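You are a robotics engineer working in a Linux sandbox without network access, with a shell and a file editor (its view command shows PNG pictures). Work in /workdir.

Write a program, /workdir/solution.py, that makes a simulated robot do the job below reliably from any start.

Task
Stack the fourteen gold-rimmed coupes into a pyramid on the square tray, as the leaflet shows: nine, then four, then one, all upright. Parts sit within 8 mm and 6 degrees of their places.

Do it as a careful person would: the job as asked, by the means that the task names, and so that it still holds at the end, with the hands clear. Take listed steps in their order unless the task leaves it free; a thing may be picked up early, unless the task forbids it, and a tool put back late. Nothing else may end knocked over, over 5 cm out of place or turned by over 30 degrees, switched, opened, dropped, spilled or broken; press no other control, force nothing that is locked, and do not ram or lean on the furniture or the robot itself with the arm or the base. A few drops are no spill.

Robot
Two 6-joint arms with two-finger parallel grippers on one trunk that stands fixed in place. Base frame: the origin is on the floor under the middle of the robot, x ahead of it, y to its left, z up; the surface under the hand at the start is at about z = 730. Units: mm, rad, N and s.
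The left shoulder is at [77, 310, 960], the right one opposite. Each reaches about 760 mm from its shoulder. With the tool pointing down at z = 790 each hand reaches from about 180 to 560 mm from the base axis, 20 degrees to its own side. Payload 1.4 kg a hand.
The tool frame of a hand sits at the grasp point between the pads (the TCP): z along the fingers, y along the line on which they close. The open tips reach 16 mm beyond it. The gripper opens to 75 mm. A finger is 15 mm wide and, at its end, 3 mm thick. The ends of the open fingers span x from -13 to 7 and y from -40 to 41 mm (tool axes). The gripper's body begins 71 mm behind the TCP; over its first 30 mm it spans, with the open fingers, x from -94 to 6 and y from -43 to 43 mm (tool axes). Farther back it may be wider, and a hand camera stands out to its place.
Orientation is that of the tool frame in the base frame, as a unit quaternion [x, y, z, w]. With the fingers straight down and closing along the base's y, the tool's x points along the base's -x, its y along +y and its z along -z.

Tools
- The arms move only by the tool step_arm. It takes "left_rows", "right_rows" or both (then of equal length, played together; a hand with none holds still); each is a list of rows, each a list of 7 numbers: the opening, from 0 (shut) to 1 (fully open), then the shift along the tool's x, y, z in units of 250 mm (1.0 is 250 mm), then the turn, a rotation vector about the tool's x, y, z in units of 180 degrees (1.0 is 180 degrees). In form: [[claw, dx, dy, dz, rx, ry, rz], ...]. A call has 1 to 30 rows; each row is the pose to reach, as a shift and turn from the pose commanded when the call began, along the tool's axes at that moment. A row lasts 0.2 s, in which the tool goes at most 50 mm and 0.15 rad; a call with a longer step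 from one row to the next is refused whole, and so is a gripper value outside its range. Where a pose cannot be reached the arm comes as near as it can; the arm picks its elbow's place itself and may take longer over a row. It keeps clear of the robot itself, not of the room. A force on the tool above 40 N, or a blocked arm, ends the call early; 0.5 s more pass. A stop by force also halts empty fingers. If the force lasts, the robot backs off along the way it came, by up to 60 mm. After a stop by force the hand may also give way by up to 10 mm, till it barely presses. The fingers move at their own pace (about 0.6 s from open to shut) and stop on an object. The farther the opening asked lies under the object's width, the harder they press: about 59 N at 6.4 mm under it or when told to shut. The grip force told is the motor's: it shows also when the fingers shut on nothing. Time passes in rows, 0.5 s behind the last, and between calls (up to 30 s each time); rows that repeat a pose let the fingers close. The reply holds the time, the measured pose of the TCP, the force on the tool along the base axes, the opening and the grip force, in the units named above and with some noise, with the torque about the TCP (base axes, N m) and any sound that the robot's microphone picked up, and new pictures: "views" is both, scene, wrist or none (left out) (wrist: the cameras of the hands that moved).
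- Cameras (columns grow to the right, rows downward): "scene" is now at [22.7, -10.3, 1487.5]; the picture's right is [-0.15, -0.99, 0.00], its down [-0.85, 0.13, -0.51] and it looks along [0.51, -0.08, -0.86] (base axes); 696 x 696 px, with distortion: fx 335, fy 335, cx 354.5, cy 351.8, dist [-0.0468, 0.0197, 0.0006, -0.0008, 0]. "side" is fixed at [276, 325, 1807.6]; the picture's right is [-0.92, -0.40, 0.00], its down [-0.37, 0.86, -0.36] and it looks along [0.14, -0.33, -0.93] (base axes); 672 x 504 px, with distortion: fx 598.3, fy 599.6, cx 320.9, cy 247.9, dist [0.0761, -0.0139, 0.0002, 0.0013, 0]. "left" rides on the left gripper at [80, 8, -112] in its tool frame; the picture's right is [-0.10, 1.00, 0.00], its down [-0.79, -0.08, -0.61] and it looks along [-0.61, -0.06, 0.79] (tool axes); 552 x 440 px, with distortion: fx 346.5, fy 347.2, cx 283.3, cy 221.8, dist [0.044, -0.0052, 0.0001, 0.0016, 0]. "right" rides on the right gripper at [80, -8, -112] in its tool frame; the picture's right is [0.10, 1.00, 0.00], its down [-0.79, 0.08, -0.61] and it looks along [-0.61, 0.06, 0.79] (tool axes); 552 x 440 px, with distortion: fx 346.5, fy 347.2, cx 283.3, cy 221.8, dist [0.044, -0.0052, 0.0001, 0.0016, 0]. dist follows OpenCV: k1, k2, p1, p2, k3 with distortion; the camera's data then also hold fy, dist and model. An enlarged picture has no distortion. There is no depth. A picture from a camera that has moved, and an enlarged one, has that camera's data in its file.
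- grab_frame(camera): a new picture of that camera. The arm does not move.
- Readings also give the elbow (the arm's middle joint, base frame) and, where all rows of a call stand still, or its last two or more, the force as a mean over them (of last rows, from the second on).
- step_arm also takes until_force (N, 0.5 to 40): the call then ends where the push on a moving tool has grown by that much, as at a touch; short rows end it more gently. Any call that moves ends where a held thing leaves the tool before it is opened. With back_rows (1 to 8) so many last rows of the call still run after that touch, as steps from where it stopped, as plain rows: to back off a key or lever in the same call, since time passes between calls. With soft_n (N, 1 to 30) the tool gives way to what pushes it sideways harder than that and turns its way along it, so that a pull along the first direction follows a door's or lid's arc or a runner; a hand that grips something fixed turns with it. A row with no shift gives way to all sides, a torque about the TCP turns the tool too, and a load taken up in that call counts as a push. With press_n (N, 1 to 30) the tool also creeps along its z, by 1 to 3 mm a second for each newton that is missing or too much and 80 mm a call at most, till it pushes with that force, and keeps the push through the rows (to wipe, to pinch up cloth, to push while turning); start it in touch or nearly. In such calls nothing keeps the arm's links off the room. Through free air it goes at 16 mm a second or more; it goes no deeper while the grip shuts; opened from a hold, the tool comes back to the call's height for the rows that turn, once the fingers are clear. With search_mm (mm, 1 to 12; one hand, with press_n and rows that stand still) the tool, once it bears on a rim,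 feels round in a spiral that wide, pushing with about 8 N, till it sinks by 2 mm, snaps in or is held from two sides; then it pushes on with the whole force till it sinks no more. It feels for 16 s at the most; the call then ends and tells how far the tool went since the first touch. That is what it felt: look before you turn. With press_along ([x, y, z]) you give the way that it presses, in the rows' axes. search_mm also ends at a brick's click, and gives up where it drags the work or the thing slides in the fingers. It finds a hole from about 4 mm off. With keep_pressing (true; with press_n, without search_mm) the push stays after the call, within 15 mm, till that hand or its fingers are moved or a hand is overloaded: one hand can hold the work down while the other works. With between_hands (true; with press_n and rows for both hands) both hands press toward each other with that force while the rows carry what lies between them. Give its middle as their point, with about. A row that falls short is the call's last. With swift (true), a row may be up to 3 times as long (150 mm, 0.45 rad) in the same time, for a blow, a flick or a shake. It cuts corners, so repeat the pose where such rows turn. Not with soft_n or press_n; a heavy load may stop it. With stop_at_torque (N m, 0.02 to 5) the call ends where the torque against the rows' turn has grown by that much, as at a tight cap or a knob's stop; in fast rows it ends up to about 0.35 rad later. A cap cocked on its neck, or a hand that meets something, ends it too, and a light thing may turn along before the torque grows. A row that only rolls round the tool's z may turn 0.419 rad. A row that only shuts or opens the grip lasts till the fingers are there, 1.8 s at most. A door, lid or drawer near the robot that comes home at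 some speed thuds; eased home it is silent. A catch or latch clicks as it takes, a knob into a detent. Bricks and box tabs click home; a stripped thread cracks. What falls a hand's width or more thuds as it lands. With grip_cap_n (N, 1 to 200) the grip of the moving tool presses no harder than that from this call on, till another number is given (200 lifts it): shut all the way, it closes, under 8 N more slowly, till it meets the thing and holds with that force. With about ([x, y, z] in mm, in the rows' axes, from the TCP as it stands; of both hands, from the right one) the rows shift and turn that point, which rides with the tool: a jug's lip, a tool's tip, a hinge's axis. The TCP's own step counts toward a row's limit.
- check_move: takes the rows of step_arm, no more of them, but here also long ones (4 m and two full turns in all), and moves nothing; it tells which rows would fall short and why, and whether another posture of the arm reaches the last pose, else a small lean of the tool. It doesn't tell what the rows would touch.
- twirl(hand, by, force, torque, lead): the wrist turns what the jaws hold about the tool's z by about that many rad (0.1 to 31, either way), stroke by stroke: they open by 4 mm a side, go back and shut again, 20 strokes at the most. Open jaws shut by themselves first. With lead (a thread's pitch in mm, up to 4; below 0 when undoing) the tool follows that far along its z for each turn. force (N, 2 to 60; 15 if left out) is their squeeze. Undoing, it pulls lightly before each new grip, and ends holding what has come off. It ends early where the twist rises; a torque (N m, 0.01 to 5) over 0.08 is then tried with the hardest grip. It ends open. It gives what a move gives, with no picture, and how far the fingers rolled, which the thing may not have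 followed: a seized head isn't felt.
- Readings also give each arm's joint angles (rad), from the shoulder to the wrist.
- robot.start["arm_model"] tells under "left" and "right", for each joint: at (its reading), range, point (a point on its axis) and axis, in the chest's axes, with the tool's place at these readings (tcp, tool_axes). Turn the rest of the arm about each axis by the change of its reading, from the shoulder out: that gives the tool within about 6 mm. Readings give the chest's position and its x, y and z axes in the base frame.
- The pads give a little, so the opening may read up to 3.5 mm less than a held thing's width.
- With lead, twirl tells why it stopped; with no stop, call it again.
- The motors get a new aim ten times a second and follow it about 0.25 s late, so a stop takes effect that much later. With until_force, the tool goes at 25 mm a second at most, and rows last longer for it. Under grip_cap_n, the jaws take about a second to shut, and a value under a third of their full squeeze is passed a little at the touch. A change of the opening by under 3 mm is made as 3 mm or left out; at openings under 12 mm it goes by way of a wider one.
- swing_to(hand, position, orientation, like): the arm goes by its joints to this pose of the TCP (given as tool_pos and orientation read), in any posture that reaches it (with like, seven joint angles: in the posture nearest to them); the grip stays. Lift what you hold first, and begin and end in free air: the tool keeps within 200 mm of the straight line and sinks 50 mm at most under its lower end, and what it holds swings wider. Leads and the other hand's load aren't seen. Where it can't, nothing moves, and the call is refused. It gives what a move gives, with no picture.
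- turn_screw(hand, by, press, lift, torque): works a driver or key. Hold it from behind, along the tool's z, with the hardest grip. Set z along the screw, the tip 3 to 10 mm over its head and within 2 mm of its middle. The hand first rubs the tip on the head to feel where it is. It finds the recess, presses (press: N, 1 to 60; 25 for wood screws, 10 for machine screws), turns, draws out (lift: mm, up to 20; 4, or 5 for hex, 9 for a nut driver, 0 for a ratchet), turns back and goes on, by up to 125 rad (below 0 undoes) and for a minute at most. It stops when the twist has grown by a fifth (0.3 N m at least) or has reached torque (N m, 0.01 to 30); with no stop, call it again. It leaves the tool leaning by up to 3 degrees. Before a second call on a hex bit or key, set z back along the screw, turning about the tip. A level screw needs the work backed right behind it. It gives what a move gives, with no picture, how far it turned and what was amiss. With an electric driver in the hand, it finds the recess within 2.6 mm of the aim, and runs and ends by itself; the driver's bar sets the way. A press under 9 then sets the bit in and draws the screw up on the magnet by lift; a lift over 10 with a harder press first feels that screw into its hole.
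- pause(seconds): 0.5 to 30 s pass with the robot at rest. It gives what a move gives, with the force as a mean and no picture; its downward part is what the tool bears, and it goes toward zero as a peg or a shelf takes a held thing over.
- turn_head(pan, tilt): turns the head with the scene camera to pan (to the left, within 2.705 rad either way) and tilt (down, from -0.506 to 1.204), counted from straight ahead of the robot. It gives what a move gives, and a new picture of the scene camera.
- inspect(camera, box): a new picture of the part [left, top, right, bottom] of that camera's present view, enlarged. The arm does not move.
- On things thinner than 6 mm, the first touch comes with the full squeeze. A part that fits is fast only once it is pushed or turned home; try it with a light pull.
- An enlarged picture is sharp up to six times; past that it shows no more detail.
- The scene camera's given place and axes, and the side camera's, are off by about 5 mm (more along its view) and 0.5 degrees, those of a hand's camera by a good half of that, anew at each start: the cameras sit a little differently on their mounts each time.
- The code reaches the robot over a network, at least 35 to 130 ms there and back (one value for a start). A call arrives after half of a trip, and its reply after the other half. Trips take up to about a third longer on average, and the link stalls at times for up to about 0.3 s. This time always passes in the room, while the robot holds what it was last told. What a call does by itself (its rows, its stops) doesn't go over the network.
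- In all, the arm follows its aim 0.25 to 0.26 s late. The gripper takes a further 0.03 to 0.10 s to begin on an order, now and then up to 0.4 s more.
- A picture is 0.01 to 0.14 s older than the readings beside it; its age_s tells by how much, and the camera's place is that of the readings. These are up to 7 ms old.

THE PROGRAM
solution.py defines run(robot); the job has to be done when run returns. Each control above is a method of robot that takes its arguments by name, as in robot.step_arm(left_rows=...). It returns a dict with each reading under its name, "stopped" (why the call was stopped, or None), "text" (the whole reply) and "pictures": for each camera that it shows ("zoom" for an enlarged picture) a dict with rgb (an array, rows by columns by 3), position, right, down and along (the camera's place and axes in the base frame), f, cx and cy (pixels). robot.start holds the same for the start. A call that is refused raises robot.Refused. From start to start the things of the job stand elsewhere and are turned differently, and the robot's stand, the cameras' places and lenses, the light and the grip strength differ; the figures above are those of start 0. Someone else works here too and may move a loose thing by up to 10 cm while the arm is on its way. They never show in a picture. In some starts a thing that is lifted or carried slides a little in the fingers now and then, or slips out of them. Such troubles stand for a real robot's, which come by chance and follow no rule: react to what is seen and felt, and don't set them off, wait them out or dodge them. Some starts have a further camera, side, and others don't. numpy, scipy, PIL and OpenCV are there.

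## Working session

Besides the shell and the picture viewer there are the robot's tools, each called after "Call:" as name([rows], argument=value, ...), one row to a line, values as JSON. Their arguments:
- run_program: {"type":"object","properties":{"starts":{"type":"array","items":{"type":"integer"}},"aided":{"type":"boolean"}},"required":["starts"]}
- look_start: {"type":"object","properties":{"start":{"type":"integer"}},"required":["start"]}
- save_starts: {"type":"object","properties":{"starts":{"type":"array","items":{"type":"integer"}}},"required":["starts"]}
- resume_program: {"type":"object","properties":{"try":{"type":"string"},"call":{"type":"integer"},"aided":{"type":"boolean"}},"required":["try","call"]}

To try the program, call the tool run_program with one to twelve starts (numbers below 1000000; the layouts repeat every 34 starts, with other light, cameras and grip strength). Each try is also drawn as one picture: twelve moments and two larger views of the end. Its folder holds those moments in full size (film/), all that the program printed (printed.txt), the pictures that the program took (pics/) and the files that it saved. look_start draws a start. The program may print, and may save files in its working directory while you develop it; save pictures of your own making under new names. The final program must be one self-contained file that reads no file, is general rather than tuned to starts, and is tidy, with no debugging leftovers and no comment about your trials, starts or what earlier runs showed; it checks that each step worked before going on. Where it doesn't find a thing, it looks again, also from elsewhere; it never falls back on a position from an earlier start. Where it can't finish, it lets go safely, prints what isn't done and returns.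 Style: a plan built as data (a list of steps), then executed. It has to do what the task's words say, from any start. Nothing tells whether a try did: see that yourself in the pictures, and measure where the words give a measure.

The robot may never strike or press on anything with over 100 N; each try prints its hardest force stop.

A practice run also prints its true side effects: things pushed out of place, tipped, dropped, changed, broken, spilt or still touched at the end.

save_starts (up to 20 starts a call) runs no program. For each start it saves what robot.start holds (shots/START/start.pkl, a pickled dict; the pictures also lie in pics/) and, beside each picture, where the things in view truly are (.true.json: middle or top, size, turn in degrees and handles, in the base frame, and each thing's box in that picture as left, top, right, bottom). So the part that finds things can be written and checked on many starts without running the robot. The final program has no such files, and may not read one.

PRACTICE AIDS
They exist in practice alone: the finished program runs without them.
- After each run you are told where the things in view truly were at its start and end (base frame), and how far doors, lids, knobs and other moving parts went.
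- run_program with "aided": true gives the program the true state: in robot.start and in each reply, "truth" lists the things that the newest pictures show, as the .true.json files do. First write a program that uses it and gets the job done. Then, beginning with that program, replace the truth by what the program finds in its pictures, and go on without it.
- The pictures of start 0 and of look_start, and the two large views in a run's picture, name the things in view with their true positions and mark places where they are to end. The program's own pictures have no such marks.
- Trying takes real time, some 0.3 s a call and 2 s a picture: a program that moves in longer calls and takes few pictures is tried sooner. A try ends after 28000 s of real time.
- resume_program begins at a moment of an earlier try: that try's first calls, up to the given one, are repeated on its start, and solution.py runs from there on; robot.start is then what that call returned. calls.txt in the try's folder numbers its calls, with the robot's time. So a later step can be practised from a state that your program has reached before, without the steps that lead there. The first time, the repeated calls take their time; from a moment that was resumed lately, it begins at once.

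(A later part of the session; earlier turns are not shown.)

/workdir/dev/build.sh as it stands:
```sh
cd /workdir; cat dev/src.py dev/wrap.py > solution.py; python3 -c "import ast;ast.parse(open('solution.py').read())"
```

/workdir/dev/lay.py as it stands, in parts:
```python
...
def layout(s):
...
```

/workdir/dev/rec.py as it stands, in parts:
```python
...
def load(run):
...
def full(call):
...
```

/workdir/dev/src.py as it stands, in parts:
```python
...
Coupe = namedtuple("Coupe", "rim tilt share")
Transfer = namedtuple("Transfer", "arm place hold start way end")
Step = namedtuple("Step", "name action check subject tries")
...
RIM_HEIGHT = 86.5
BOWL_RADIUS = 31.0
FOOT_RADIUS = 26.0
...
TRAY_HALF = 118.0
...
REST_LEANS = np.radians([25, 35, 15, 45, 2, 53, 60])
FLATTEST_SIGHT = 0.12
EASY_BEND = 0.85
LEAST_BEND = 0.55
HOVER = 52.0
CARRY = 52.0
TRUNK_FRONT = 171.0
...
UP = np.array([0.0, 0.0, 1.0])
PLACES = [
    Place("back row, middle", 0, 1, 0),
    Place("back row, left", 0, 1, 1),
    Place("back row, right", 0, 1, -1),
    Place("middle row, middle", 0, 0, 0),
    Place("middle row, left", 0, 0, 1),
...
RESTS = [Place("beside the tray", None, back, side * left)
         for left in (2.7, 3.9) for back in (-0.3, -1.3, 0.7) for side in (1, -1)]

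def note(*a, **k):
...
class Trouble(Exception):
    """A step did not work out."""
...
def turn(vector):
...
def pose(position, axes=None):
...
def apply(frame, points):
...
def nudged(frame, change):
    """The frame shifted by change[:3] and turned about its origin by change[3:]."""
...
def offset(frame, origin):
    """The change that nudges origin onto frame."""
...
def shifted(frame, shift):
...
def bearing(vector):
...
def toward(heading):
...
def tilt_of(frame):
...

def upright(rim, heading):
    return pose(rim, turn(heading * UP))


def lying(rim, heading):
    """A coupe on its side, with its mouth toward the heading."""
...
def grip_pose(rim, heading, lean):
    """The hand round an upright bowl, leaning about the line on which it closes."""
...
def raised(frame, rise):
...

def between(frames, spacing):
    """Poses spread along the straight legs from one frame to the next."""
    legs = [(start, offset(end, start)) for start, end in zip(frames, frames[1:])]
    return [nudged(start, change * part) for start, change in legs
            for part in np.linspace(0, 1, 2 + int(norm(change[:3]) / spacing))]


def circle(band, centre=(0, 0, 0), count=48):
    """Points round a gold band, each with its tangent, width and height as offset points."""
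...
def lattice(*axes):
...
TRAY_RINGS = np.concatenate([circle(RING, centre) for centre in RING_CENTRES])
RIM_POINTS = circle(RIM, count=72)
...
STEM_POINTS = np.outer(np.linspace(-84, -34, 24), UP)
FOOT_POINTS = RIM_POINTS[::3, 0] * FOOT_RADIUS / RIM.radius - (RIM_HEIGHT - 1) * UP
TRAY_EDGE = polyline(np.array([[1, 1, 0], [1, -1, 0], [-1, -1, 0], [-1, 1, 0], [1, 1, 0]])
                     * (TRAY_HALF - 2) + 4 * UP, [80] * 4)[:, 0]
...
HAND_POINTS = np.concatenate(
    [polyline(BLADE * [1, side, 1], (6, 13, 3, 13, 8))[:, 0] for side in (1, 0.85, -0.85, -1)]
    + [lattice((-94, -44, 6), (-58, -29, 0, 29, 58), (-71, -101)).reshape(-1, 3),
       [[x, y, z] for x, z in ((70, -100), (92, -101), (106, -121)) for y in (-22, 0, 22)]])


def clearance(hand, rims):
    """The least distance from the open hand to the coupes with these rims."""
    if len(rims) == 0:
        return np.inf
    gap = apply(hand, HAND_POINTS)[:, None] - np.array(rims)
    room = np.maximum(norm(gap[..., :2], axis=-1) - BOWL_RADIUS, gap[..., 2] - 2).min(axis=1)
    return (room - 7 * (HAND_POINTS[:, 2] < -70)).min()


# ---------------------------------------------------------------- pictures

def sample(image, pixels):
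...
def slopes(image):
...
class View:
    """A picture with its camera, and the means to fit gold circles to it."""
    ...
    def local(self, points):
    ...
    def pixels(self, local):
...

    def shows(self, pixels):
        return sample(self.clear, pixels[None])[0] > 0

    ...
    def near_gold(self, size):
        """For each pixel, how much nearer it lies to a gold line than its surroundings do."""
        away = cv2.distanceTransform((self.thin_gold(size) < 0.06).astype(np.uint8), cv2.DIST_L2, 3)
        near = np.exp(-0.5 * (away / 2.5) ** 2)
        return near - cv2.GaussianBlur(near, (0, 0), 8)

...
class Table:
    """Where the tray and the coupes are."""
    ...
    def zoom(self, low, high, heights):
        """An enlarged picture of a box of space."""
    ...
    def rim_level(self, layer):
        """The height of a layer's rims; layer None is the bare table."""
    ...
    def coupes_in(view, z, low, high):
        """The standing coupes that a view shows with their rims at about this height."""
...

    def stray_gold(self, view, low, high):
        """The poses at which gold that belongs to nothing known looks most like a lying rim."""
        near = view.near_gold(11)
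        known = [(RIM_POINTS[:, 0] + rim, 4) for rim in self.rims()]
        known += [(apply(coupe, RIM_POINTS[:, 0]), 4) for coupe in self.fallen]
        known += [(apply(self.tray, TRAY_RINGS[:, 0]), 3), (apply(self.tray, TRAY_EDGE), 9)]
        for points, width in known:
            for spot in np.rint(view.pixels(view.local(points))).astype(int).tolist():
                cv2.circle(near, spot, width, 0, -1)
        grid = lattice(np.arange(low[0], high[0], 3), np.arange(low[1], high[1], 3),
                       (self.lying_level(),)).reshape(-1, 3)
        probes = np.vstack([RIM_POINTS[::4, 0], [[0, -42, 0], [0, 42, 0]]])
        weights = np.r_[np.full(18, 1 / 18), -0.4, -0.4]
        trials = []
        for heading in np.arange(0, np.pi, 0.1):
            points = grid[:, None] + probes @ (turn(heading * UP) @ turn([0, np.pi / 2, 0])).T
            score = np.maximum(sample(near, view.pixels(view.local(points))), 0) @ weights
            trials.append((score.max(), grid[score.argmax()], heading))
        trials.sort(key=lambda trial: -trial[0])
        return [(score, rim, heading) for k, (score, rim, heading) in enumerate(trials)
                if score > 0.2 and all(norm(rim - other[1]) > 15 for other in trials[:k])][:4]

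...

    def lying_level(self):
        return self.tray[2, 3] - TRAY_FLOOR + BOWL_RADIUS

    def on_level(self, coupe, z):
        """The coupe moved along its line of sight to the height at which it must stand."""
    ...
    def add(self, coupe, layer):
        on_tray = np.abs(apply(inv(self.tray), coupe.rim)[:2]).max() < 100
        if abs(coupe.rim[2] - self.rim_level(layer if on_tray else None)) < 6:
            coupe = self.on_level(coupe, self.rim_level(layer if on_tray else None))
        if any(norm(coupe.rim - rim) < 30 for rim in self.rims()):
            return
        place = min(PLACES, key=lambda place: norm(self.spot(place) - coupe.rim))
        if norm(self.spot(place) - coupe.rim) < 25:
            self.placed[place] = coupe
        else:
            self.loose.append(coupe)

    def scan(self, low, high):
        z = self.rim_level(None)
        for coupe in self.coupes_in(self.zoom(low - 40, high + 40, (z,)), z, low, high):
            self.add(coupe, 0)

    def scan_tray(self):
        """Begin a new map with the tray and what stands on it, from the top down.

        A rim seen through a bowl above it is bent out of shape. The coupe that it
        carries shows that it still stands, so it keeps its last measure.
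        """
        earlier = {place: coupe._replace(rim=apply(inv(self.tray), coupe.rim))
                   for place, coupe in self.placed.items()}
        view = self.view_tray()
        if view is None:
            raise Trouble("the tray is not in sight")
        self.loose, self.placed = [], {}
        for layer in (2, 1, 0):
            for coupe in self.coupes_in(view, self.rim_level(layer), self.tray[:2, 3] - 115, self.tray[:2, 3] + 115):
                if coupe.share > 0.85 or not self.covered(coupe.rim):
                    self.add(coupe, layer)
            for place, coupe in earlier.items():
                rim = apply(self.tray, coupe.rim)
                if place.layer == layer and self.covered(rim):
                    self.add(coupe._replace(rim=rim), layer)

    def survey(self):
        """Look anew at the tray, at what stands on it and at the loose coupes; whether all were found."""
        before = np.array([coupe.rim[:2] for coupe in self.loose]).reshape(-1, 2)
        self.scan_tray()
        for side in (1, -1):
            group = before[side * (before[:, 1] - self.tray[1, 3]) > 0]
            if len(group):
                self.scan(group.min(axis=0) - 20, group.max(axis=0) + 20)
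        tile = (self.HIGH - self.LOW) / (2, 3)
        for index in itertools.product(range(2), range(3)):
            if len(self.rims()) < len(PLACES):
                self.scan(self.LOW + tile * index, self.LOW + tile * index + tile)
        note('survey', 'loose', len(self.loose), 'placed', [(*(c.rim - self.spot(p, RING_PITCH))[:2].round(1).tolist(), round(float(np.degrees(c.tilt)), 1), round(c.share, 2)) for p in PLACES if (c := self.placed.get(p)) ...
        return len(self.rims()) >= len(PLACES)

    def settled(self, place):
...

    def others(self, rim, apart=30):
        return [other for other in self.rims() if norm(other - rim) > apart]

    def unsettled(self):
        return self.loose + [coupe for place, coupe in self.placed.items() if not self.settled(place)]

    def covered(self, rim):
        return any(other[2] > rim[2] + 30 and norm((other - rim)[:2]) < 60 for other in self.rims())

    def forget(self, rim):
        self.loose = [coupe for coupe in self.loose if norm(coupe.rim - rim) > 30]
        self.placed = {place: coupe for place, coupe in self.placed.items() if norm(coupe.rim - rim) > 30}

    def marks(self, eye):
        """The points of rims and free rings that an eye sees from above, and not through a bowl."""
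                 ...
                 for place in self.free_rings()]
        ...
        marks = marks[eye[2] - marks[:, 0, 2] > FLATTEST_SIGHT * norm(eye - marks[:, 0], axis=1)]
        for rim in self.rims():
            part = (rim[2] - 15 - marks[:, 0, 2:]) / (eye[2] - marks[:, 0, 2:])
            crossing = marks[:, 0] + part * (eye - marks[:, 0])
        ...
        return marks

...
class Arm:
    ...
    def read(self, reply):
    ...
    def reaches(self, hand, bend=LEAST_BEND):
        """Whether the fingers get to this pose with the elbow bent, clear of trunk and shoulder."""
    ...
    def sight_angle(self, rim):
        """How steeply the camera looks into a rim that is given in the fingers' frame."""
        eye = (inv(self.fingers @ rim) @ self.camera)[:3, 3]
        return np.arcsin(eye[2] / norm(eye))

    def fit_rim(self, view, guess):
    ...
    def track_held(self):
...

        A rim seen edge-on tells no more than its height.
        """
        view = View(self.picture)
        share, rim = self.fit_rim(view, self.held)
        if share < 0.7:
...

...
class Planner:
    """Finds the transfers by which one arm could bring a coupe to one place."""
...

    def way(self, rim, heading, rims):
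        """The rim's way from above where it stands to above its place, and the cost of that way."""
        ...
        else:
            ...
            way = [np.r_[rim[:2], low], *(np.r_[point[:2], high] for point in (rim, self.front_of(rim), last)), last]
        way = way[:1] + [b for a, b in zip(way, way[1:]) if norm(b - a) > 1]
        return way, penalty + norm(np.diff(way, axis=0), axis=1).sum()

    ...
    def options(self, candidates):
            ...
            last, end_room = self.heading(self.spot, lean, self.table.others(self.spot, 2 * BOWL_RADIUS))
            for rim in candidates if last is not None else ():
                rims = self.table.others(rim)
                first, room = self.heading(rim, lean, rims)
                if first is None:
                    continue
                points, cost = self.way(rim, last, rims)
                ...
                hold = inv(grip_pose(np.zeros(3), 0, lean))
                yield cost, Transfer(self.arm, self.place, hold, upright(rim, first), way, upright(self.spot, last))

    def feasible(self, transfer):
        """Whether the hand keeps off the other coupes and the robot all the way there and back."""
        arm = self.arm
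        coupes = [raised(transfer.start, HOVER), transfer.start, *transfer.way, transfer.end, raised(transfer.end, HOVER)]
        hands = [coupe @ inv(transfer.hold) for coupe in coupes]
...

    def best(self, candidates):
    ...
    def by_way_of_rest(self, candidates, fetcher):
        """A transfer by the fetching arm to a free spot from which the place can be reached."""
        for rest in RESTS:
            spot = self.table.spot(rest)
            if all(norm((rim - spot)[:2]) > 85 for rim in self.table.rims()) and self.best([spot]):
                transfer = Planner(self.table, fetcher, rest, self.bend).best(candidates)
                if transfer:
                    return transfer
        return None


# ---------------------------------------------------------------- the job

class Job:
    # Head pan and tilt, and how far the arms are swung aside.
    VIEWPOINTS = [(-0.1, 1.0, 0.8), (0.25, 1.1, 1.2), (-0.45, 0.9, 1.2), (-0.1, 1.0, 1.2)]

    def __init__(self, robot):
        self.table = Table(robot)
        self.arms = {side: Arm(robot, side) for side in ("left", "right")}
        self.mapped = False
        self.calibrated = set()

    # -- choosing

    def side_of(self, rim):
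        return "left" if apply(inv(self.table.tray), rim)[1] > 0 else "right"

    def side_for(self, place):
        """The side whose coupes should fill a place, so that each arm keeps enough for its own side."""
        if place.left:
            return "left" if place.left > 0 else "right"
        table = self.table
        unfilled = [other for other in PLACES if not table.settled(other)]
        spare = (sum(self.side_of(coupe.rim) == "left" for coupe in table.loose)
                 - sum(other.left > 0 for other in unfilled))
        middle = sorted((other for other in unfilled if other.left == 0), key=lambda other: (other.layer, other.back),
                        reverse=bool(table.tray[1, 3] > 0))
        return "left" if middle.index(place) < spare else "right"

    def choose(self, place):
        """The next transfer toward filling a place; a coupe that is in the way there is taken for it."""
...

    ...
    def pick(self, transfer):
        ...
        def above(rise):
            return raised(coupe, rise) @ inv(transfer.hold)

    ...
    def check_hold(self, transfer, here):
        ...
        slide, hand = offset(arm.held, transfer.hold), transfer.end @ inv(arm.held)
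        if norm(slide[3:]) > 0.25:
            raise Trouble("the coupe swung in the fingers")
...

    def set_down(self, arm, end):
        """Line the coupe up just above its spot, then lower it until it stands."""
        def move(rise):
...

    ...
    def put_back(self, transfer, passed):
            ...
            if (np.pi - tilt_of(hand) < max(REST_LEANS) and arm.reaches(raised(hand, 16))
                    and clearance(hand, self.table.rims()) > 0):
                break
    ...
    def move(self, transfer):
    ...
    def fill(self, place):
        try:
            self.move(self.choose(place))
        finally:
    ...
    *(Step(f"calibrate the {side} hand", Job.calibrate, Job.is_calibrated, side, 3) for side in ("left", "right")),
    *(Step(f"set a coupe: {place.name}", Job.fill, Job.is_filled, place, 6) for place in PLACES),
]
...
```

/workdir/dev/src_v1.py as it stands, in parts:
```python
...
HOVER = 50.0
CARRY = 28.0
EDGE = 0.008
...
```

View /workdir/dev/o.png

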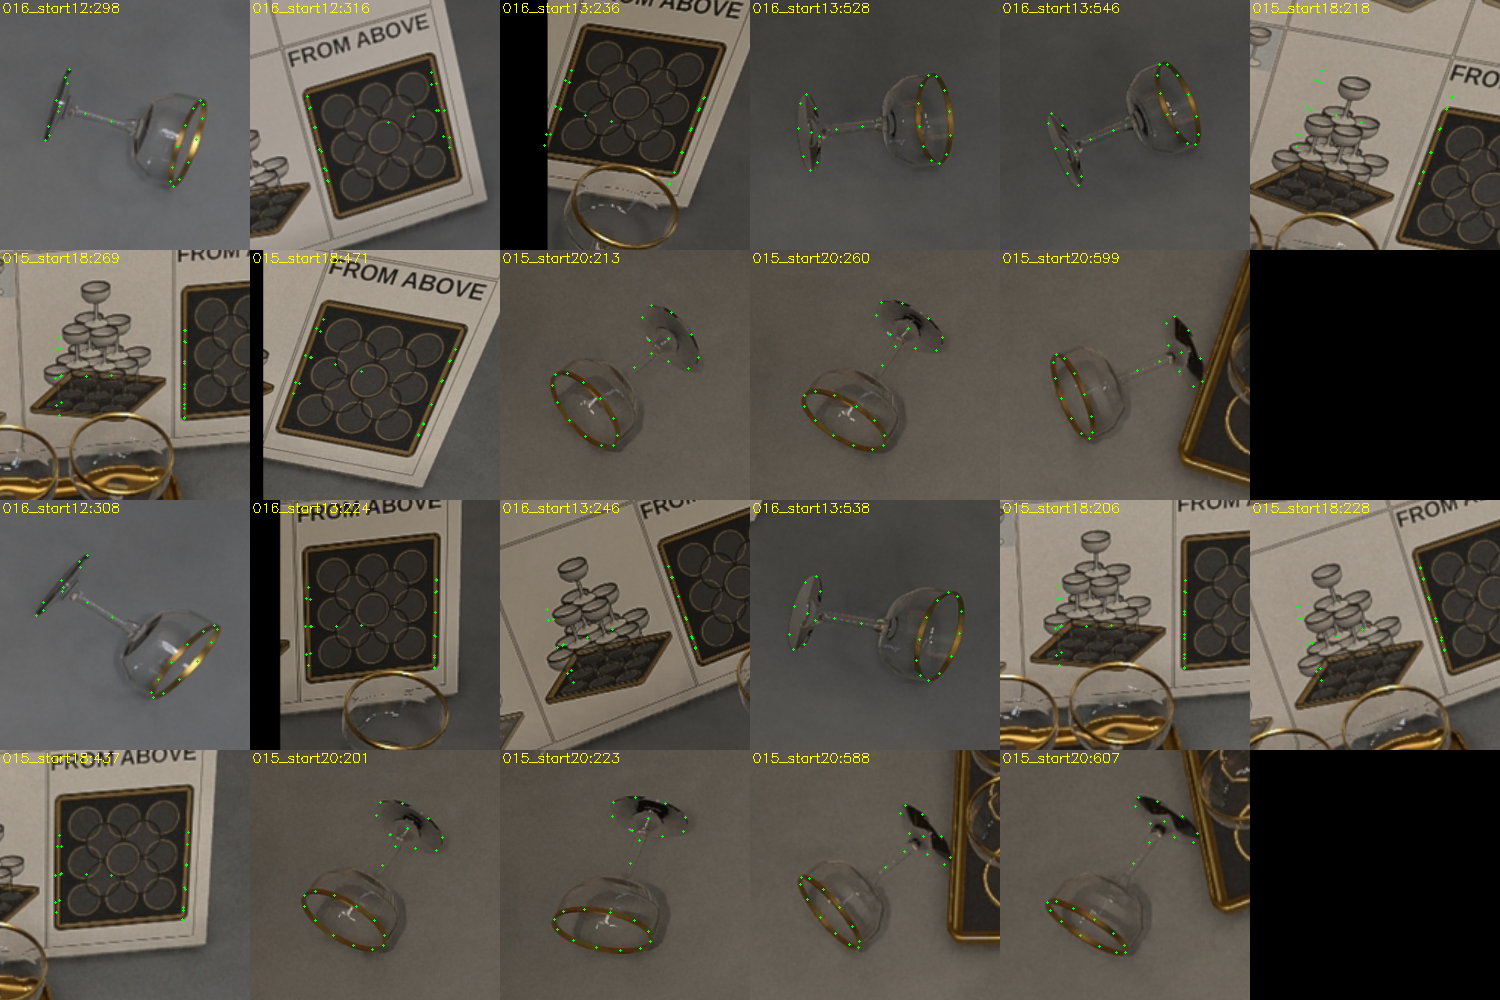

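```bash
cd /workdir && python - <<'E'
s=open('dev/src.py').read()
def rep(a,b,n=1):
    global s
    assert s.count(a)==n,(a,s.count(a)); s=s.replace(a,b)
def block(a,b,new):
    global s
    i=s.index(a); j=s.index(b,i); s=s[:i]+new+s[j:]
rep('CARRY = 52.0','CARRY = 28.0')
rep('FLATTEST_SIGHT = 0.12\n','RIGHTING_LEANS = np.radians([-40, 52, 63])\nTURNING_LEANS = np.radians([86, 110])\nFLATTEST_SIGHT = 0.12\n')
rep('for left in (2.7, 3.9) for back','for left in (2.7, 3.9, 5.1) for back')
rep('''        near = np.exp(-0.5 * (away / 2.5) ** 2)''','''        near = np.exp(-0.5 * (np.minimum(away, 50) / 2.5) ** 2)''')
rep('''def between(frames, spacing):''','''def hovering(coupe, rise):
    """The coupe moved to the side from which a hand comes: up, and out of its mouth if it lies."""
    return shifted(coupe, rise * np.r_[0.8 * coupe[:2, 2], 1])


def between(frames, spacing):''')
rep('2 + int(norm(change[:3]) / spacing))]','2 + int(norm(change * [1, 1, 1, 120, 120, 120]) / spacing))]')
block('def clearance(hand, rims):','# ---------------------------------------------------------------- pictures','''def distances(points, rims):
    """How far each point is from the nearest of the standing coupes with these rims."""
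    gap = points[:, None] - np.reshape(rims, (-1, 3))
    return np.maximum(norm(gap[..., :2], axis=-1) - BOWL_RADIUS, gap[..., 2] - 2).min(axis=1, initial=np.inf)


def clearance(hand, rims):
    """The room between the open hand or its wrist and the coupes with these rims."""
    points = np.vstack([HAND_POINTS, WRIST_POINTS])
    return (distances(apply(hand, points), rims) - 7 * (points[:, 2] < -70)).min()


''')
rep('''for y in (-22, 0, 22)]])
''','''for y in (-22, 0, 22)]])
WRIST_POINTS = lattice((-84, -44, -4), (-40, 0, 40), (-150, -200, -250)).reshape(-1, 3)
''')
block('    def stray_gold(','    def lying_level(','''    def on_paper(self, points):
        """Which points lie by something much brighter than the table, like the leaflet and its print."""
        light = cv2.medianBlur(self.head.rgb.mean(axis=2), 5)
        rests = np.array([self.spot(rest) - RIM_HEIGHT * UP for rest in RESTS])
        table = np.median(self.head.read(light, rests))
        return self.head.read(cv2.dilate(light, np.ones((15, 15))), points) > 1.45 * table

    def stray_gold(self, view, low, high):
        """The places and headings at which gold of nothing known looks most like a lying rim."""
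        near = view.near_gold(11)
        rims = [pose(rim) for rim in self.rims()] + self.fallen
        known = [(apply(rim, RIM_POINTS[:, 0]), 4) for rim in rims]
        known += [(apply(self.tray, TRAY_RINGS[:, 0]), 3), (apply(self.tray, TRAY_EDGE), 9)]
        for points, width in known:
            for spot in np.rint(view.pixels(view.local(points))).astype(int).tolist():
                cv2.circle(near, spot, width, 0, -1)
        grid = lattice(np.arange(low[0], high[0], 3), np.arange(low[1], high[1], 3),
                       (self.lying_level(),)).reshape(-1, 3)
        bare = ~self.on_paper(grid)
        probes = np.vstack([RIM_POINTS[::4, 0], [[0, -42, 0], [0, 42, 0]]])
        weights = np.r_[np.full(18, 1 / 18), -0.4, -0.4]
        trials = []
        for heading in np.arange(0, np.pi, 0.1):
            points = grid[:, None] + probes @ (turn(heading * UP) @ turn([0, np.pi / 2, 0])).T
            score = bare * (np.maximum(view.read(near, points), 0) @ weights)
            trials.append((score.max(), grid[score.argmax()], heading))
        trials.sort(key=lambda trial: -trial[0])
        return [(score, rim, heading) for k, (score, rim, heading) in enumerate(trials)
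                if score > 0.25 and all(norm(rim - other[1]) > 15 for other in trials[:k])]

    @staticmethod
    def fit_fallen(view, rim, heading):
        """A lying coupe fitted near a guess, or None. Its stem and foot tell which way it points."""
        edges = norm(slopes(cv2.GaussianBlur(np.log(view.rgb.mean(axis=2) + 10), (0, 0), 1)), axis=2)
        edges = np.minimum(cv2.dilate(edges, np.ones((5, 5))) / 0.05, 1)
        trials = []
        for guess in (lying(rim, heading), lying(rim, heading + np.pi)):
            fit = view.fit(lambda x: view.local(apply(nudged(guess, x), RIM_POINTS)),
                           [5, 5, 1, 1e-4, 1e-4, 0.15], reach=8)
            coupe = nudged(guess, fit.x)
            glass = view.read(edges, apply(coupe, np.vstack([STEM_POINTS, FOOT_POINTS]))).mean()
            trials.append((glass, fit.hits / len(RIM_POINTS), coupe))
        glass, share, coupe = max(trials, key=lambda trial: trial[0] + trial[1])
        note('fallen?', coupe[:3, 3], np.degrees(bearing(coupe[:, 2])), [(round(float(t[0]), 2), round(t[1], 2)) for t in trials])
        return coupe if glass > 0.45 and share > 0.6 else None

    def scan_fallen(self, tiles):
        """Search views, each with the corners of its part of the table, for coupes on their sides."""
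        trials = [trial for tile in tiles for trial in self.stray_gold(*tile)]
        for _, rim, heading in sorted(trials, key=lambda trial: -trial[0])[:5]:
            if self.missing() and all(norm(coupe[:3, 3] - rim) > 40 for coupe in self.fallen):
                coupe = self.fit_fallen(self.zoom(rim[:2] - 150, rim[:2] + 150, rim[2:]), rim, heading)
                if coupe is not None:
                    self.fallen.append(coupe)

''')
rep('''    def shows(self, pixels):''','''    def read(self, image, points):
        """The values of an image of this view at points in space."""
        return sample(image, self.pixels(self.local(points)).reshape(-1, points.shape[-2], 2)).reshape(points.shape[:-1])

    def shows(self, pixels):''')
block('    def scan(self, low, high):','    def scan_tray(self):','''    def scan(self, low, high):
        """Add the coupes that stand on a part of the table, and give the view of it."""
        z = self.rim_level(None)
        view = self.zoom(low - 40, high + 40, (z, z - RIM_HEIGHT))
        for coupe in self.coupes_in(view, z, low, high):
            self.add(coupe, 0)
        return view

''')
rep('        self.loose, self.placed = [], {}\n','        self.loose, self.fallen, self.placed = [], [], {}\n')
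block('        tile = (self.HIGH - self.LOW) / (2, 3)',"        note('survey'",'''        size = (self.HIGH - self.LOW) / (2, 3)
        tiles = [(self.scan(low, low + size), low, low + size)
                 for low in self.LOW + size * lattice(range(2), range(3)).reshape(-1, 2) if self.missing()]
        if self.missing():
            self.scan_fallen(tiles)
''')
rep('''        return len(self.rims()) >= len(PLACES)
''','''        return not self.missing()

    def missing(self):
        return len(self.rims()) + len(self.fallen) < len(PLACES)
''')
rep("note('survey', 'loose', len(self.loose),","note('survey', 'loose', len(self.loose), 'fallen', len(self.fallen),")
block('    def others(self, rim, apart=30):','    def unsettled(self):','''    def others(self, rim, apart=30):
        """The tops of all coupes but the one with this rim; a fallen one counts as a row of low ones."""
        return ([other for other in self.rims() if norm(other - rim) > apart]
                + [apply(coupe, -depth * UP) + BOWL_RADIUS * UP for coupe in self.fallen
                   for depth in (5, 45, 80) if norm(coupe[:3, 3] - rim) > 30])

    def beyond_tray(self, point):
        return np.abs(apply(inv(self.tray), point)[:2]).max() - TRAY_HALF

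''')
rep('''        on_tray = np.abs(apply(inv(self.tray), coupe.rim)[:2]).max() < 100
        if abs(coupe.rim[2] - self.rim_level(layer if on_tray else None)) < 6:
            coupe = self.on_level(coupe, self.rim_level(layer if on_tray else None))
''','''        level = self.rim_level(layer if self.beyond_tray(coupe.rim) < -18 else None)
        if abs(coupe.rim[2] - level) < 6:
            coupe = self.on_level(coupe, level)
''')
rep('''    def forget(self, rim):
''','''    def forget(self, rim):
        self.fallen = [coupe for coupe in self.fallen if norm(coupe[:3, 3] - rim) > 30]
''')
rep('''        for rim in self.rims():
            part = (rim[2] - 15''','''        for coupe in self.fallen:
            if abs(sight_angle(coupe, eye)) > FLATTEST_SIGHT:
                marks = np.concatenate([marks, apply(coupe, RIM_POINTS)])
        for rim in self.rims():
            part = (rim[2] - 15''')
rep('''def upright(rim, heading):''','''def sight_angle(coupe, eye):
    """How steeply an eye looks into a coupe; below zero it sees the bowl's underside."""
    ray = apply(inv(coupe), eye)
    return np.arcsin(ray[2] / norm(ray))


def upright(rim, heading):''')
rep('''        eye = (inv(self.fingers @ rim) @ self.camera)[:3, 3]
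        return np.arcsin(eye[2] / norm(eye))
''','''        return sight_angle(self.fingers @ rim, self.camera[:3, 3])
''')
rep('''        A rim seen edge-on tells no more than its height.
        """
        view = View(self.picture)
''','''        A rim seen edge-on tells no more than its height, and one behind its bowl nothing.
        """
        if self.sight_angle(self.held) < -0.4:
            return False
        view = View(self.picture)
''')
rep('''        way = way[:1] + [b for a, b in zip(way, way[1:]) if norm(b - a) > 1]
''','''        way = way[:1] + [point for a, b in zip(way, way[1:]) if norm(b - a) > 1 for point in (*self.halt(a, b), b)]
''')
rep('''    def way(self, rim, heading, rims):''','''    def halt(self, start, end):
        """Where a long, low leg stops before the tray's edge for a look at the hold, if anywhere."""
        points = np.linspace(start, end, 40)
        outside = list(itertools.takewhile(lambda point: self.table.beyond_tray(point) > FOOT_RADIUS + 10, points))
        crosses = self.place.layer == 0 and len(outside) < len(points)
        return [point for point in outside[-1:] if crosses and norm(point - start) > 30]

    def way(self, rim, heading, rims):''')
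rep('coupes = [raised(transfer.start, HOVER), transfer.start,','coupes = [hovering(transfer.start, HOVER), transfer.start,')
rep('''        for rest in RESTS:
            spot = self.table.spot(rest)
            if all(norm((rim - spot)[:2]) > 85 for rim in self.table.rims()) and self.best([spot]):
                transfer = Planner(self.table, fetcher, rest, self.bend).best(candidates)
                if transfer:
                    return transfer
        return None
''','''        for rest in RESTS:
            planner = Planner(self.table, fetcher, rest, self.bend)
            if planner.is_free(85, self.spot) and self.best([planner.spot]):
                transfer = planner.best(candidates)
                if transfer:
                    return transfer
        return None

    def is_free(self, room, rim):
        """Whether the place has this much room once the coupe with this rim is gone."""
        return all(norm((other - self.spot)[:2]) > room or other[2] < self.spot[2] - 50
                   for other in self.table.others(rim))

    def righting(self, fallen, lean):
        """A transfer that takes a fallen coupe by its bowl and turns it upright in the air.

        A hand that is too square to the coupe for that lays it down across the
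        arm instead, where it can be gripped aslant the next time.
        """
        arm, rims = self.arm, self.table.others(fallen[:3, 3])
        hand = grip_pose(-5 * UP, 0, lean) @ pose((-2.5, 0, -6))
        start = fallen @ upright((0, 0, 0), np.pi * (lean < 0))
        if not (self.is_free(85, fallen[:3, 3]) and clearance(start @ hand, rims) > 4
                and arm.reaches(start @ hand, self.bend)):
            return None
        straight = bearing(self.spot - arm.shoulder)
        if lean in RIGHTING_LEANS:
            ends = [upright(self.spot, straight + swing) for swing in np.radians(np.arange(-105, 106, 15))]
        else:
            spot = np.r_[self.spot[:2], self.table.lying_level()]
            ends = [lying(spot, straight + swing) for swing in np.radians([-90, 90])]
        glass = np.vstack([RIM_POINTS[::4, 0], FOOT_POINTS])
        for end in sorted(ends, key=lambda end: norm(offset(end, start)[3:])):
            transfer = Transfer(arm, self.place, inv(hand), start, [raised(start, 55), raised(end, CARRY)], end)
            if all(distances(apply(coupe, glass), rims).min() > 5 and arm.reaches(coupe @ hand, self.bend)
                   for coupe in between([end, *transfer.way[::-1]], 25)) and self.feasible(transfer):
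                return transfer
        return None
''')
rep('''            for rim in candidates if last is not None else ():
                rims = self.table.others(rim)
                first, room = self.heading(rim, lean, rims)
                if first is None:
''','''            for rim in candidates if last is not None else ():
                rims = self.table.others(rim)
                first, room = self.heading(rim, lean, rims)
                if first is None or not self.is_free(58, rim):
''')
rep('''    def choose(self, place):''','''    def choose_fallen(self):
        """A transfer toward standing up a fallen coupe, if there is one that a hand can get at."""
        table = self.table
        for fallen, lean in itertools.product(table.fallen, [*RIGHTING_LEANS, *TURNING_LEANS]):
            arms = sorted(self.arms.values(), key=lambda arm: norm(arm.shoulder - fallen[:3, 3]))
            rests = sorted(RESTS, key=lambda rest: norm(table.spot(rest) - fallen[:3, 3]))
            for arm, rest in itertools.product(arms, rests):
                transfer = rest.left * arm.outward > 0 and Planner(table, arm, rest, LEAST_BEND).righting(fallen, lean)
                if transfer:
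                    note('RIGHTING', arm.side, np.degrees(lean), fallen[:3, 3], np.degrees(bearing(fallen[:, 2])), transfer.end[:3, 3], np.degrees(bearing(transfer.end[:, 1])) - 90)
                    return transfer
        return None

    def choose(self, place):''')
rep('self.move(self.choose(place))','self.move(self.choose_fallen() or self.choose(place))')
rep('Job.is_filled, place, 6)','Job.is_filled, place, 8)')
rep('return raised(coupe, rise) @ inv(transfer.hold)','return hovering(coupe, rise) @ inv(transfer.hold)')
block('        if norm(slide[3:]) > 0.25:','    def set_down(','''        if norm(slide[:3]) < 8 and norm(slide[3:]) < 0.15:
            return
        if (norm(slide[:3]) > 16 or norm(slide[3:]) > 0.25 or here[2, 3] < transfer.end[2, 3]
                or clearance(hand, self.table.others(transfer.start[:3, 3])) < 0
                or not arm.reaches(raised(hand, 30))):
            raise Trouble("the coupe slid in the fingers")

''')
rep('and clearance(hand, self.table.rims()) > 0):','and clearance(hand, self.table.others(end[:3, 3])) > 0):')
open('dev/src.py','w').write(s)
E
cat > dev/t.py <<'E'
import sys,pickle,glob; sys.path.insert(0,'dev')
from src import *; from lay import layout
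out=[]
for s in range(34):
    st=pickle.load(open(f'shots/{s}/start.pkl','rb')); tray,P,th=layout(s)
    T=Table(None); T.head=View(st['pictures']['scene']); T.tray=upright([*tray['centre'][:2],735],np.radians((tray['yaw']+45)%90-45))
    g=lattice(np.arange(820,200,-5),np.arange(620,-620,-5),(761,))[:,:,0]
    m=T.on_paper(g); im=np.dstack([T.head.read(T.head.rgb[...,k].copy(),g) for k in (2,1,0)]); im[m,2]=220
    out.append(im.astype(np.uint8))
out+=[out[0]*0]*2
cv2.imwrite('dev/o.png',np.vstack([np.hstack(out[i:i+6]) for i in range(0,36,6)]))
E
python dev/t.py
```

```text
(no output)
```

View /workdir/dev/o.png

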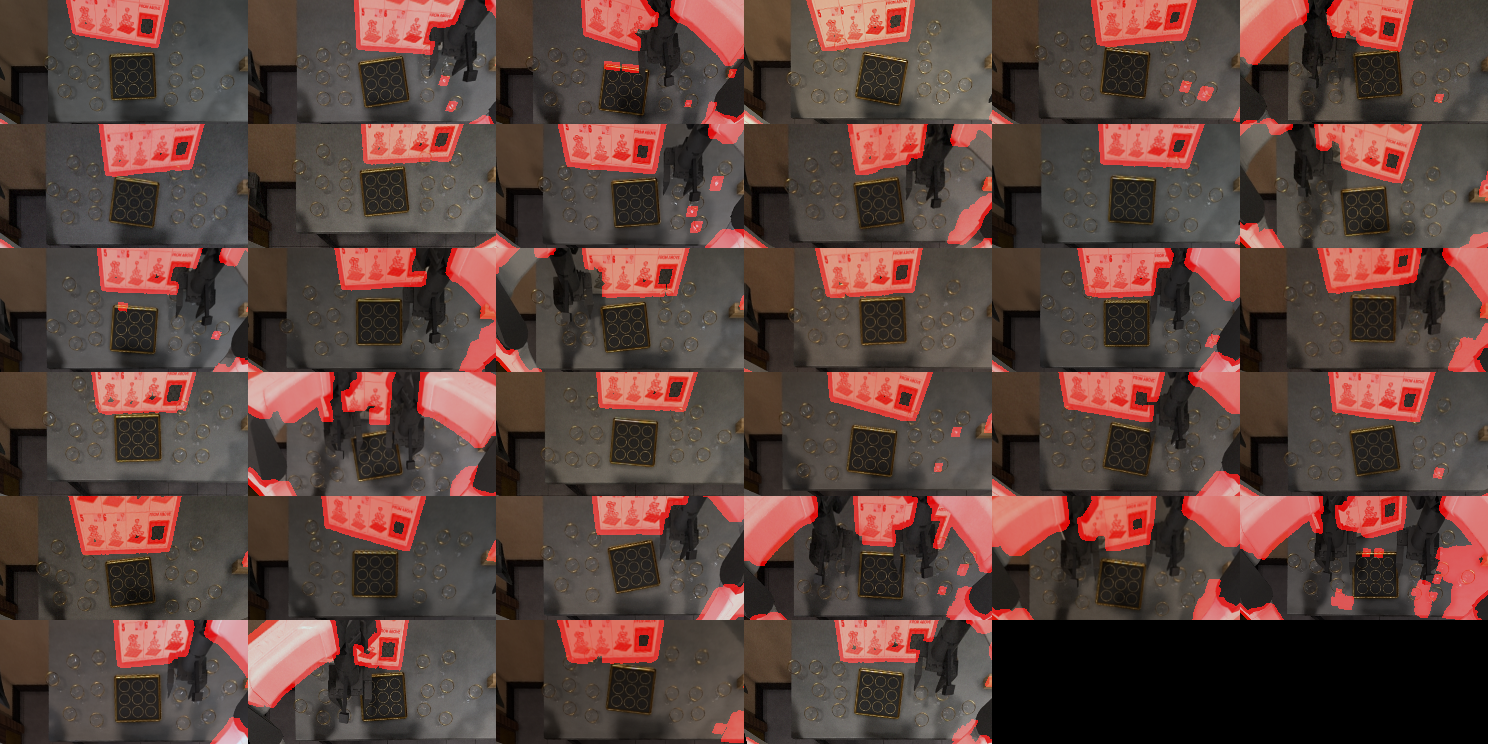

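```bash
cd /workdir && python - <<'E'
s=open('dev/src.py').read()
def rep(a,b,n=1):
    global s
    assert s.count(a)==n,(a,s.count(a)); s=s.replace(a,b)
rep('''    def on_paper(self, points):
        """Which points lie by something much brighter than the table, like the leaflet and its print."""''','''    def on_leaflet(self, points):
        """Which points are seen against the bright leaflet behind the tray, whose print has gold too."""''')
rep('''        return self.head.read(cv2.dilate(light, np.ones((15, 15))), points) > 1.45 * table
''','''        bright = self.head.read(cv2.dilate(light, np.ones((15, 15))), points) > 1.45 * table
        return bright & (points[..., 0] > self.tray[0, 3] + TRAY_HALF)
''')
rep('self.on_paper(grid)','self.on_leaflet(grid)')
open('dev/src.py','w').write(s)
E
cat > dev/right_sim.py <<'E'
from plan_sim import *
part=int(sys.argv[1]); rng=np.random.default_rng(part); C=Counter(); tm=[]
for n in range(int(sys.argv[2])):
    s=int(rng.integers(34))
    class R: start=pickle.load(open(f'shots/{s}/start.pkl','rb'))
    tray,P,th=layout(s); job=Job(R); T=job.table
    T.tray=upright([*tray['centre'][:2],735],np.radians((tray['yaw']+45)%90-45))
    for pl in PLACES[:13]: T.placed[pl]=Coupe(T.spot(pl),0,1)
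    while 1:
        p=P[rng.integers(14)][:2]+rng.normal(0,25,2); h=rng.uniform(-np.pi,np.pi); c=lying(np.r_[p,T.lying_level()]+70*toward(h),h)
        if min(T.beyond_tray(q) for q in apply(c,np.vstack([RIM_POINTS[::6,0],FOOT_POINTS])))>0: break
    T.fallen=[c]; seq=[]
    for k in range(3):
        t=time.time(); tr=job.choose_fallen(); tm.append(time.time()-t)
        if tr is None: seq.append('none'); break
        L=round(np.degrees(np.arctan2(inv(tr.hold)[0,2],-inv(tr.hold)[2,2]))); seq.append(L)
        if tilt_of(tr.end)<0.1: break
        T.fallen=[tr.end]
    C[tuple(seq)]+=1
    if seq[-1]=='none' or len(seq)>2:
        a=job.arms[job.side_of(c[:3,3])]; d=c[:3,3]-a.shoulder
        print(s,seq,a.side,'r',round(norm(d[:2])),'mouth',round((np.degrees(h-bearing(d))+180)%360-180),'tray',apply(inv(T.tray),c[:3,3])[:2],c[:2,3])
print(C,np.percentile(tm,[50,90,100]))
E
(python dev/right_sim.py 0 60 > dev/a0.txt & python dev/right_sim.py 1 60 > dev/a1.txt; wait; cat dev/a0.txt dev/a1.txt)
```

```text
28 ['none'] right r 266 mouth 165 tray [ -64. -186.] [ 307. -203.]
5 [110, 110, 110] right r 382 mouth 77 tray [ -50. -191.] [ 440. -262.]
21 ['none'] right r 198 mouth 161 tray [-152. -237.] [ 246. -234.]
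3 ['none'] right r 620 mouth -25 tray [ 288. -210.] [ 679. -327.]
12 ['none'] right r 551 mouth -38 tray [ 205. -243.] [ 611. -318.]
29 ['none'] left r 472 mouth -40 tray [ 42. 130.] [475.  74.]
22 [86, 110, 110] right r 425 mouth -61 tray [  82. -207.] [ 485. -283.]
25 ['none'] left r 614 mouth 38 tray [216. 382.] [670. 371.]
1 ['none'] left r 472 mouth -66 tray [ 58. 125.] [476.  76.]
30 ['none'] left r 303 mouth 162 tray [-78. 349.] [363. 284.]
13 ['none'] left r 295 mouth 149 tray [-151.  477.] [317. 445.]
14 ['none'] right r 293 mouth 53 tray [-145. -115.] [ 311. -149.]
25 ['none'] right r 511 mouth 64 tray [  98. -127.] [ 544. -136.]
2 ['none'] right r 303 mouth -169 tray [  17. -383.] [ 344. -406.]
12 ['none'] right r 529 mouth -78 tray [ 170. -394.] [ 563. -465.]
3 ['none'] right r 203 mouth -140 tray [-125. -313.] [ 254. -358.]
7 ['none'] right r 577 mouth 40 tray [ 104. -339.] [ 630. -391.]
32 ['none'] left r 509 mouth -144 tray [ 31. 186.] [538. 126.]
32 ['none'] left r 574 mouth 6 tray [108. 268.] [625. 197.]
29 ['none'] right r 324 mouth -167 tray [ -97. -395.] [ 346. -453.]
19 [110, 110, 110] right r 514 mouth 13 tray [ 112. -162.] [ 557. -167.]
13 ['none'] right r 231 mouth -131 tray [-188. -336.] [ 280. -368.]
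6 ['none'] right r 314 mouth 78 tray [ -74. -142.] [ 354. -191.]
22 ['none'] right r 569 mouth -29 tray [ 236. -308.] [ 619. -409.]
31 ['none'] right r 560 mouth 77 tray [ 157. -257.] [ 620. -310.]
1 [86, 110, 110] right r 422 mouth -13 tray [  15. -179.] [ 476. -231.]
17 ['none'] right r 227 mouth 134 tray [-213. -356.] [ 263. -400.]
0 ['none'] left r 535 mouth 71 tray [142. 378.] [594. 336.]
Counter({('none',): 24, (-40,): 13, (52,): 6, (110, 52): 6, (110, -40): 4, (110, 110, 110): 2, (86, 110, 110): 2, (86, -40): 2, (86, 52): 1}) [ 1.  6. 11.]
16 ['none'] right r 215 mouth 142 tray [-195. -178.] [ 262. -229.]
21 [110, 110, 110] right r 377 mouth -2 tray [  20. -182.] [ 423. -200.]
33 ['none'] left r 238 mouth -155 tray [-224.  211.] [262. 173.]
32 [86, 110, 110] right r 326 mouth 37 tray [ -76. -213.] [ 383. -257.]
17 ['none'] right r 203 mouth 114 tray [-219. -225.] [ 260. -269.]
27 [110, 110, 110] right r 252 mouth 97 tray [-158. -117.] [ 275. -170.]
31 ['none'] left r 231 mouth 133 tray [-149.  313.] [285. 243.]
10 ['none'] right r 217 mouth -149 tray [-156. -209.] [ 275. -275.]
0 ['none'] left r 559 mouth 59 tray [163. 304.] [618. 264.]
14 ['none'] left r 242 mouth -163 tray [-127.  258.] [290. 224.]
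11 ['none'] left r 162 mouth -110 tray [-163.  263.] [209. 236.]
4 ['none'] left r 561 mouth -10 tray [125. 305.] [617. 240.]
7 [110, 86, 86] right r 507 mouth -43 tray [  43. -295.] [ 564. -353.]
24 [86, 110, 110] right r 406 mouth -8 tray [  41. -218.] [ 462. -241.]
19 [86, 110, 110] left r 300 mouth -107 tray [-59. 205.] [331. 170.]
10 ['none'] right r 304 mouth -161 tray [ -93. -375.] [ 327. -445.]
13 [86, 110, 110] left r 411 mouth 12 tray [-22. 191.] [446. 159.]
26 [110, 110, 110] left r 434 mouth -15 tray [  9. 185.] [452. 112.]
23 [110, 110, 110] right r 327 mouth 73 tray [ -82. -171.] [ 381. -238.]
2 ['none'] right r 177 mouth -117 tray [-105. -279.] [ 237. -286.]
11 ['none'] right r 331 mouth 145 tray [ -35. -183.] [ 375. -197.]
27 ['none'] left r 574 mouth 89 tray [164. 268.] [624. 192.]
33 [86, 110, 110] left r 257 mouth -89 tray [-199.  222.] [288. 181.]
5 ['none'] left r 398 mouth -50 tray [-68. 148.] [387.  73.]
2 ['none'] left r 406 mouth -129 tray [ 33. 183.] [439. 153.]
Counter({(-40,): 16, ('none',): 15, (52,): 5, (86, 110, 110): 5, (110, -40): 5, (110, 110, 110): 4, (110, 52): 3, (63,): 3, (86, 52): 2, (86, -40): 1, (110, 86, 86): 1}) [ 0.  6. 18.]
```

```bash
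cd /workdir && python - <<'E'
s=open('dev/src.py').read()
def rep(a,b,n=1):
    global s
    assert s.count(a)==n,(a,s.count(a)); s=s.replace(a,b)
def block(a,b,new):
    global s
    i=s.index(a); j=s.index(b,i); s=s[:i]+new+s[j:]
rep('"arm place hold start way end")','"arm place hold approach start way end")')
block('def hovering(','def between(','')
rep('hovering(transfer.start, HOVER)','shifted(transfer.start, HOVER * transfer.approach)')
rep('hovering(coupe, rise)','shifted(coupe, rise * transfer.approach)')
rep('Transfer(self.arm, self.place, hold, upright(rim, first)','Transfer(self.arm, self.place, hold, UP, upright(rim, first)')
rep('TURNING_LEANS = np.radians([86, 110])','TURNING_LEANS = np.radians([-65, -86, -110, 86, 110, 126])')
block('    def righting(self, fallen, lean):','# ---------------------------------------------------------------- the job','''    def turning(self, fallen, lean):
        """Transfers that take a fallen coupe by its bowl and turn it on the way to the place.

        A hand that slants along the coupe sets it upright. One that is more
        square to it can only lay it down again, pointing another way.
        """
        arm, rims = self.arm, self.table.others(fallen[:3, 3])
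        hand = grip_pose(-5 * UP, 0, lean) @ pose((-2.5, 0, -6))
        roll = upright((0, 0, 0), np.pi * (lean < 0))
        start = fallen @ roll
        headings = bearing(self.spot - arm.shoulder) + np.radians(np.arange(-105, 106, 15))
        if lean in RIGHTING_LEANS:
            approach = np.r_[0.8 * fallen[:2, 2], 1]
            ends = [upright(self.spot, heading) for heading in headings]
        else:
            approach, spot = UP, np.r_[self.spot[:2], self.table.lying_level()]
            ends = [lying(spot, heading + np.pi * (lean < 0)) @ roll for heading in headings[1::2]]

        def fits(coupe):
            return clearance(coupe @ hand, rims) > 4 and arm.reaches(coupe @ hand, self.bend)

        if self.is_free(85, fallen[:3, 3]) and fits(start) and fits(shifted(start, HOVER * approach)):
            for end in sorted(ends, key=lambda end: norm(offset(end, start)[3:])):
                way = [raised(start, 55 if lean in RIGHTING_LEANS else CARRY), raised(end, CARRY)]
                if self.table.beyond_tray(apply(end, -RIM_HEIGHT * UP)) > 35 and all(
                        distances(apply(coupe, GLASS_POINTS), rims).min() > 2 and fits(coupe)
                        for coupe in between([end, *way[::-1]], 25)):
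                    yield Transfer(arm, self.place, inv(hand), approach, start, way, end)


''')
rep('TRAY_EDGE = polyline','GLASS_POINTS = np.vstack([RIM_POINTS[::3, 0], FOOT_POINTS])\nTRAY_EDGE = polyline')
block('    def choose_fallen(self):','    def choose(self, place):','''    def turnings(self, fallen, leans):
        """The feasible transfers of a fallen coupe to the spots beside the tray, the nearest first."""
        arms = sorted(self.arms.values(), key=lambda arm: norm(arm.shoulder - fallen[:3, 3]))
        rests = sorted(RESTS, key=lambda rest: norm(self.table.spot(rest) - fallen[:3, 3]))
        for lean, arm, rest in itertools.product(leans, arms, rests):
            if rest.left * arm.outward > 0:
                planner = Planner(self.table, arm, rest, LEAST_BEND)
                yield from filter(planner.feasible, planner.turning(fallen, lean))

    def choose_fallen(self):
        """A transfer that stands up a fallen coupe, or lays it where that can be done; else None."""
        fallen = self.table.fallen
        for k, coupe in enumerate(fallen):
            for transfer in self.turnings(coupe, RIGHTING_LEANS):
                note('RIGHTING', transfer.arm.side, inv(transfer.hold)[:3, 2], coupe[:3, 3], np.degrees(bearing(coupe[:, 2])), transfer.end[:3, 3], np.degrees(bearing(transfer.end[:, 1])) - 90)
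                return transfer
            for transfer in itertools.islice(self.turnings(coupe, TURNING_LEANS), 40):
                fallen[k] = lying(transfer.end[:3, 3], bearing(transfer.end[:, 2]))
                leads_on = any(self.turnings(fallen[k], RIGHTING_LEANS))
                fallen[k] = coupe
                if leads_on:
                    note('TURNING', transfer.arm.side, inv(transfer.hold)[:3, 2], coupe[:3, 3], np.degrees(bearing(coupe[:, 2])), transfer.end[:3, 3], np.degrees(bearing(transfer.end[:, 2])))
                    return transfer
        return None

''')
open('dev/src.py','w').write(s)
E
(python dev/right_sim.py 0 60 > dev/a0.txt & python dev/right_sim.py 1 60 > dev/a1.txt; wait; cat dev/a0.txt dev/a1.txt)
```

```text
28 [-86, 'none'] right r 266 mouth 165 tray [ -64. -186.] [ 307. -203.]
5 [-86, 'none'] right r 382 mouth 77 tray [ -50. -191.] [ 440. -262.]
21 [-110, 'none'] right r 198 mouth 161 tray [-152. -237.] [ 246. -234.]
14 [-110, 'none'] left r 525 mouth -57 tray [178. 355.] [583. 353.]
1 [-110, 'none'] left r 472 mouth -66 tray [ 58. 125.] [476.  76.]
30 [-65, 'none'] left r 303 mouth 162 tray [-78. 349.] [363. 284.]
13 [-65, 'none'] left r 295 mouth 149 tray [-151.  477.] [317. 445.]
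14 [-110, 'none'] right r 293 mouth 53 tray [-145. -115.] [ 311. -149.]
25 [-86, 'none'] right r 511 mouth 64 tray [  98. -127.] [ 544. -136.]
2 [-65, 'none'] right r 303 mouth -169 tray [  17. -383.] [ 344. -406.]
12 [-86, 'none'] right r 529 mouth -78 tray [ 170. -394.] [ 563. -465.]
3 [-110, 'none'] right r 203 mouth -140 tray [-125. -313.] [ 254. -358.]
29 [-110, 'none'] right r 428 mouth -58 tray [ -36. -491.] [ 408. -548.]
32 [-65, 'none'] left r 509 mouth -144 tray [ 31. 186.] [538. 126.]
3 [-86, 'none'] left r 531 mouth -67 tray [ 99. 260.] [574. 168.]
29 [-65, 'none'] right r 324 mouth -167 tray [ -97. -395.] [ 346. -453.]
13 [-86, 'none'] right r 231 mouth -131 tray [-188. -336.] [ 280. -368.]
6 [-86, 'none'] right r 314 mouth 78 tray [ -74. -142.] [ 354. -191.]
33 [-65, 'none'] right r 258 mouth -75 tray [-155. -416.] [ 264. -457.]
31 ['none'] right r 560 mouth 77 tray [ 157. -257.] [ 620. -310.]
17 [-65, 'none'] right r 227 mouth 134 tray [-213. -356.] [ 263. -400.]
0 [-110, 'none'] left r 535 mouth 71 tray [142. 378.] [594. 336.]
Counter({(-40,): 13, (-86, 'none'): 7, (-110, 'none'): 7, (-65, 'none'): 7, (52,): 6, (86, -40): 4, (110, 52): 4, (110, -40): 3, (126, 63): 2, (110, 63): 2, (86, 63): 2, (126, -40): 1, (86, 52): 1, ('none',): 1}) [ 2.  9. 31.]
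16 [-86, 'none'] right r 215 mouth 142 tray [-195. -178.] [ 262. -229.]
33 [-86, 'none'] left r 238 mouth -155 tray [-224.  211.] [262. 173.]
17 [-86, 'none'] right r 203 mouth 114 tray [-219. -225.] [ 260. -269.]
27 [-65, 'none'] right r 252 mouth 97 tray [-158. -117.] [ 275. -170.]
27 [-65, 'none'] right r 496 mouth -75 tray [ 132. -284.] [ 553. -356.]
32 [-86, 'none'] right r 411 mouth 60 tray [  13. -226.] [ 470. -281.]
31 [-65, 'none'] left r 231 mouth 133 tray [-149.  313.] [285. 243.]
10 [-86, 'none'] right r 217 mouth -149 tray [-156. -209.] [ 275. -275.]
0 [-110, 'none'] left r 559 mouth 59 tray [163. 304.] [618. 264.]
14 [-86, 'none'] left r 242 mouth -163 tray [-127.  258.] [290. 224.]
11 [-110, 'none'] left r 162 mouth -110 tray [-163.  263.] [209. 236.]
19 [-65, 'none'] left r 300 mouth -107 tray [-59. 205.] [331. 170.]
10 [-65, 'none'] right r 304 mouth -161 tray [ -93. -375.] [ 327. -445.]
1 [-86, 'none'] right r 505 mouth 69 tray [  48. -410.] [ 540. -455.]
23 [-86, 'none'] right r 327 mouth 73 tray [ -82. -171.] [ 381. -238.]
2 [-86, 'none'] right r 177 mouth -117 tray [-105. -279.] [ 237. -286.]
11 [-65, 'none'] right r 331 mouth 145 tray [ -35. -183.] [ 375. -197.]
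27 ['none'] left r 574 mouth 89 tray [164. 268.] [624. 192.]
33 [-65, 'none'] left r 257 mouth -89 tray [-199.  222.] [288. 181.]
2 [-86, 'none'] left r 406 mouth -129 tray [ 33. 183.] [439. 153.]
Counter({(-40,): 16, (-86, 'none'): 10, (-65, 'none'): 7, (110, 63): 5, (52,): 5, (86, 63): 5, (86, 52): 3, (63,): 3, (-110, 'none'): 2, (110, 52): 2, (86, -40): 1, ('none',): 1}) [ 2.  7. 27.]
```

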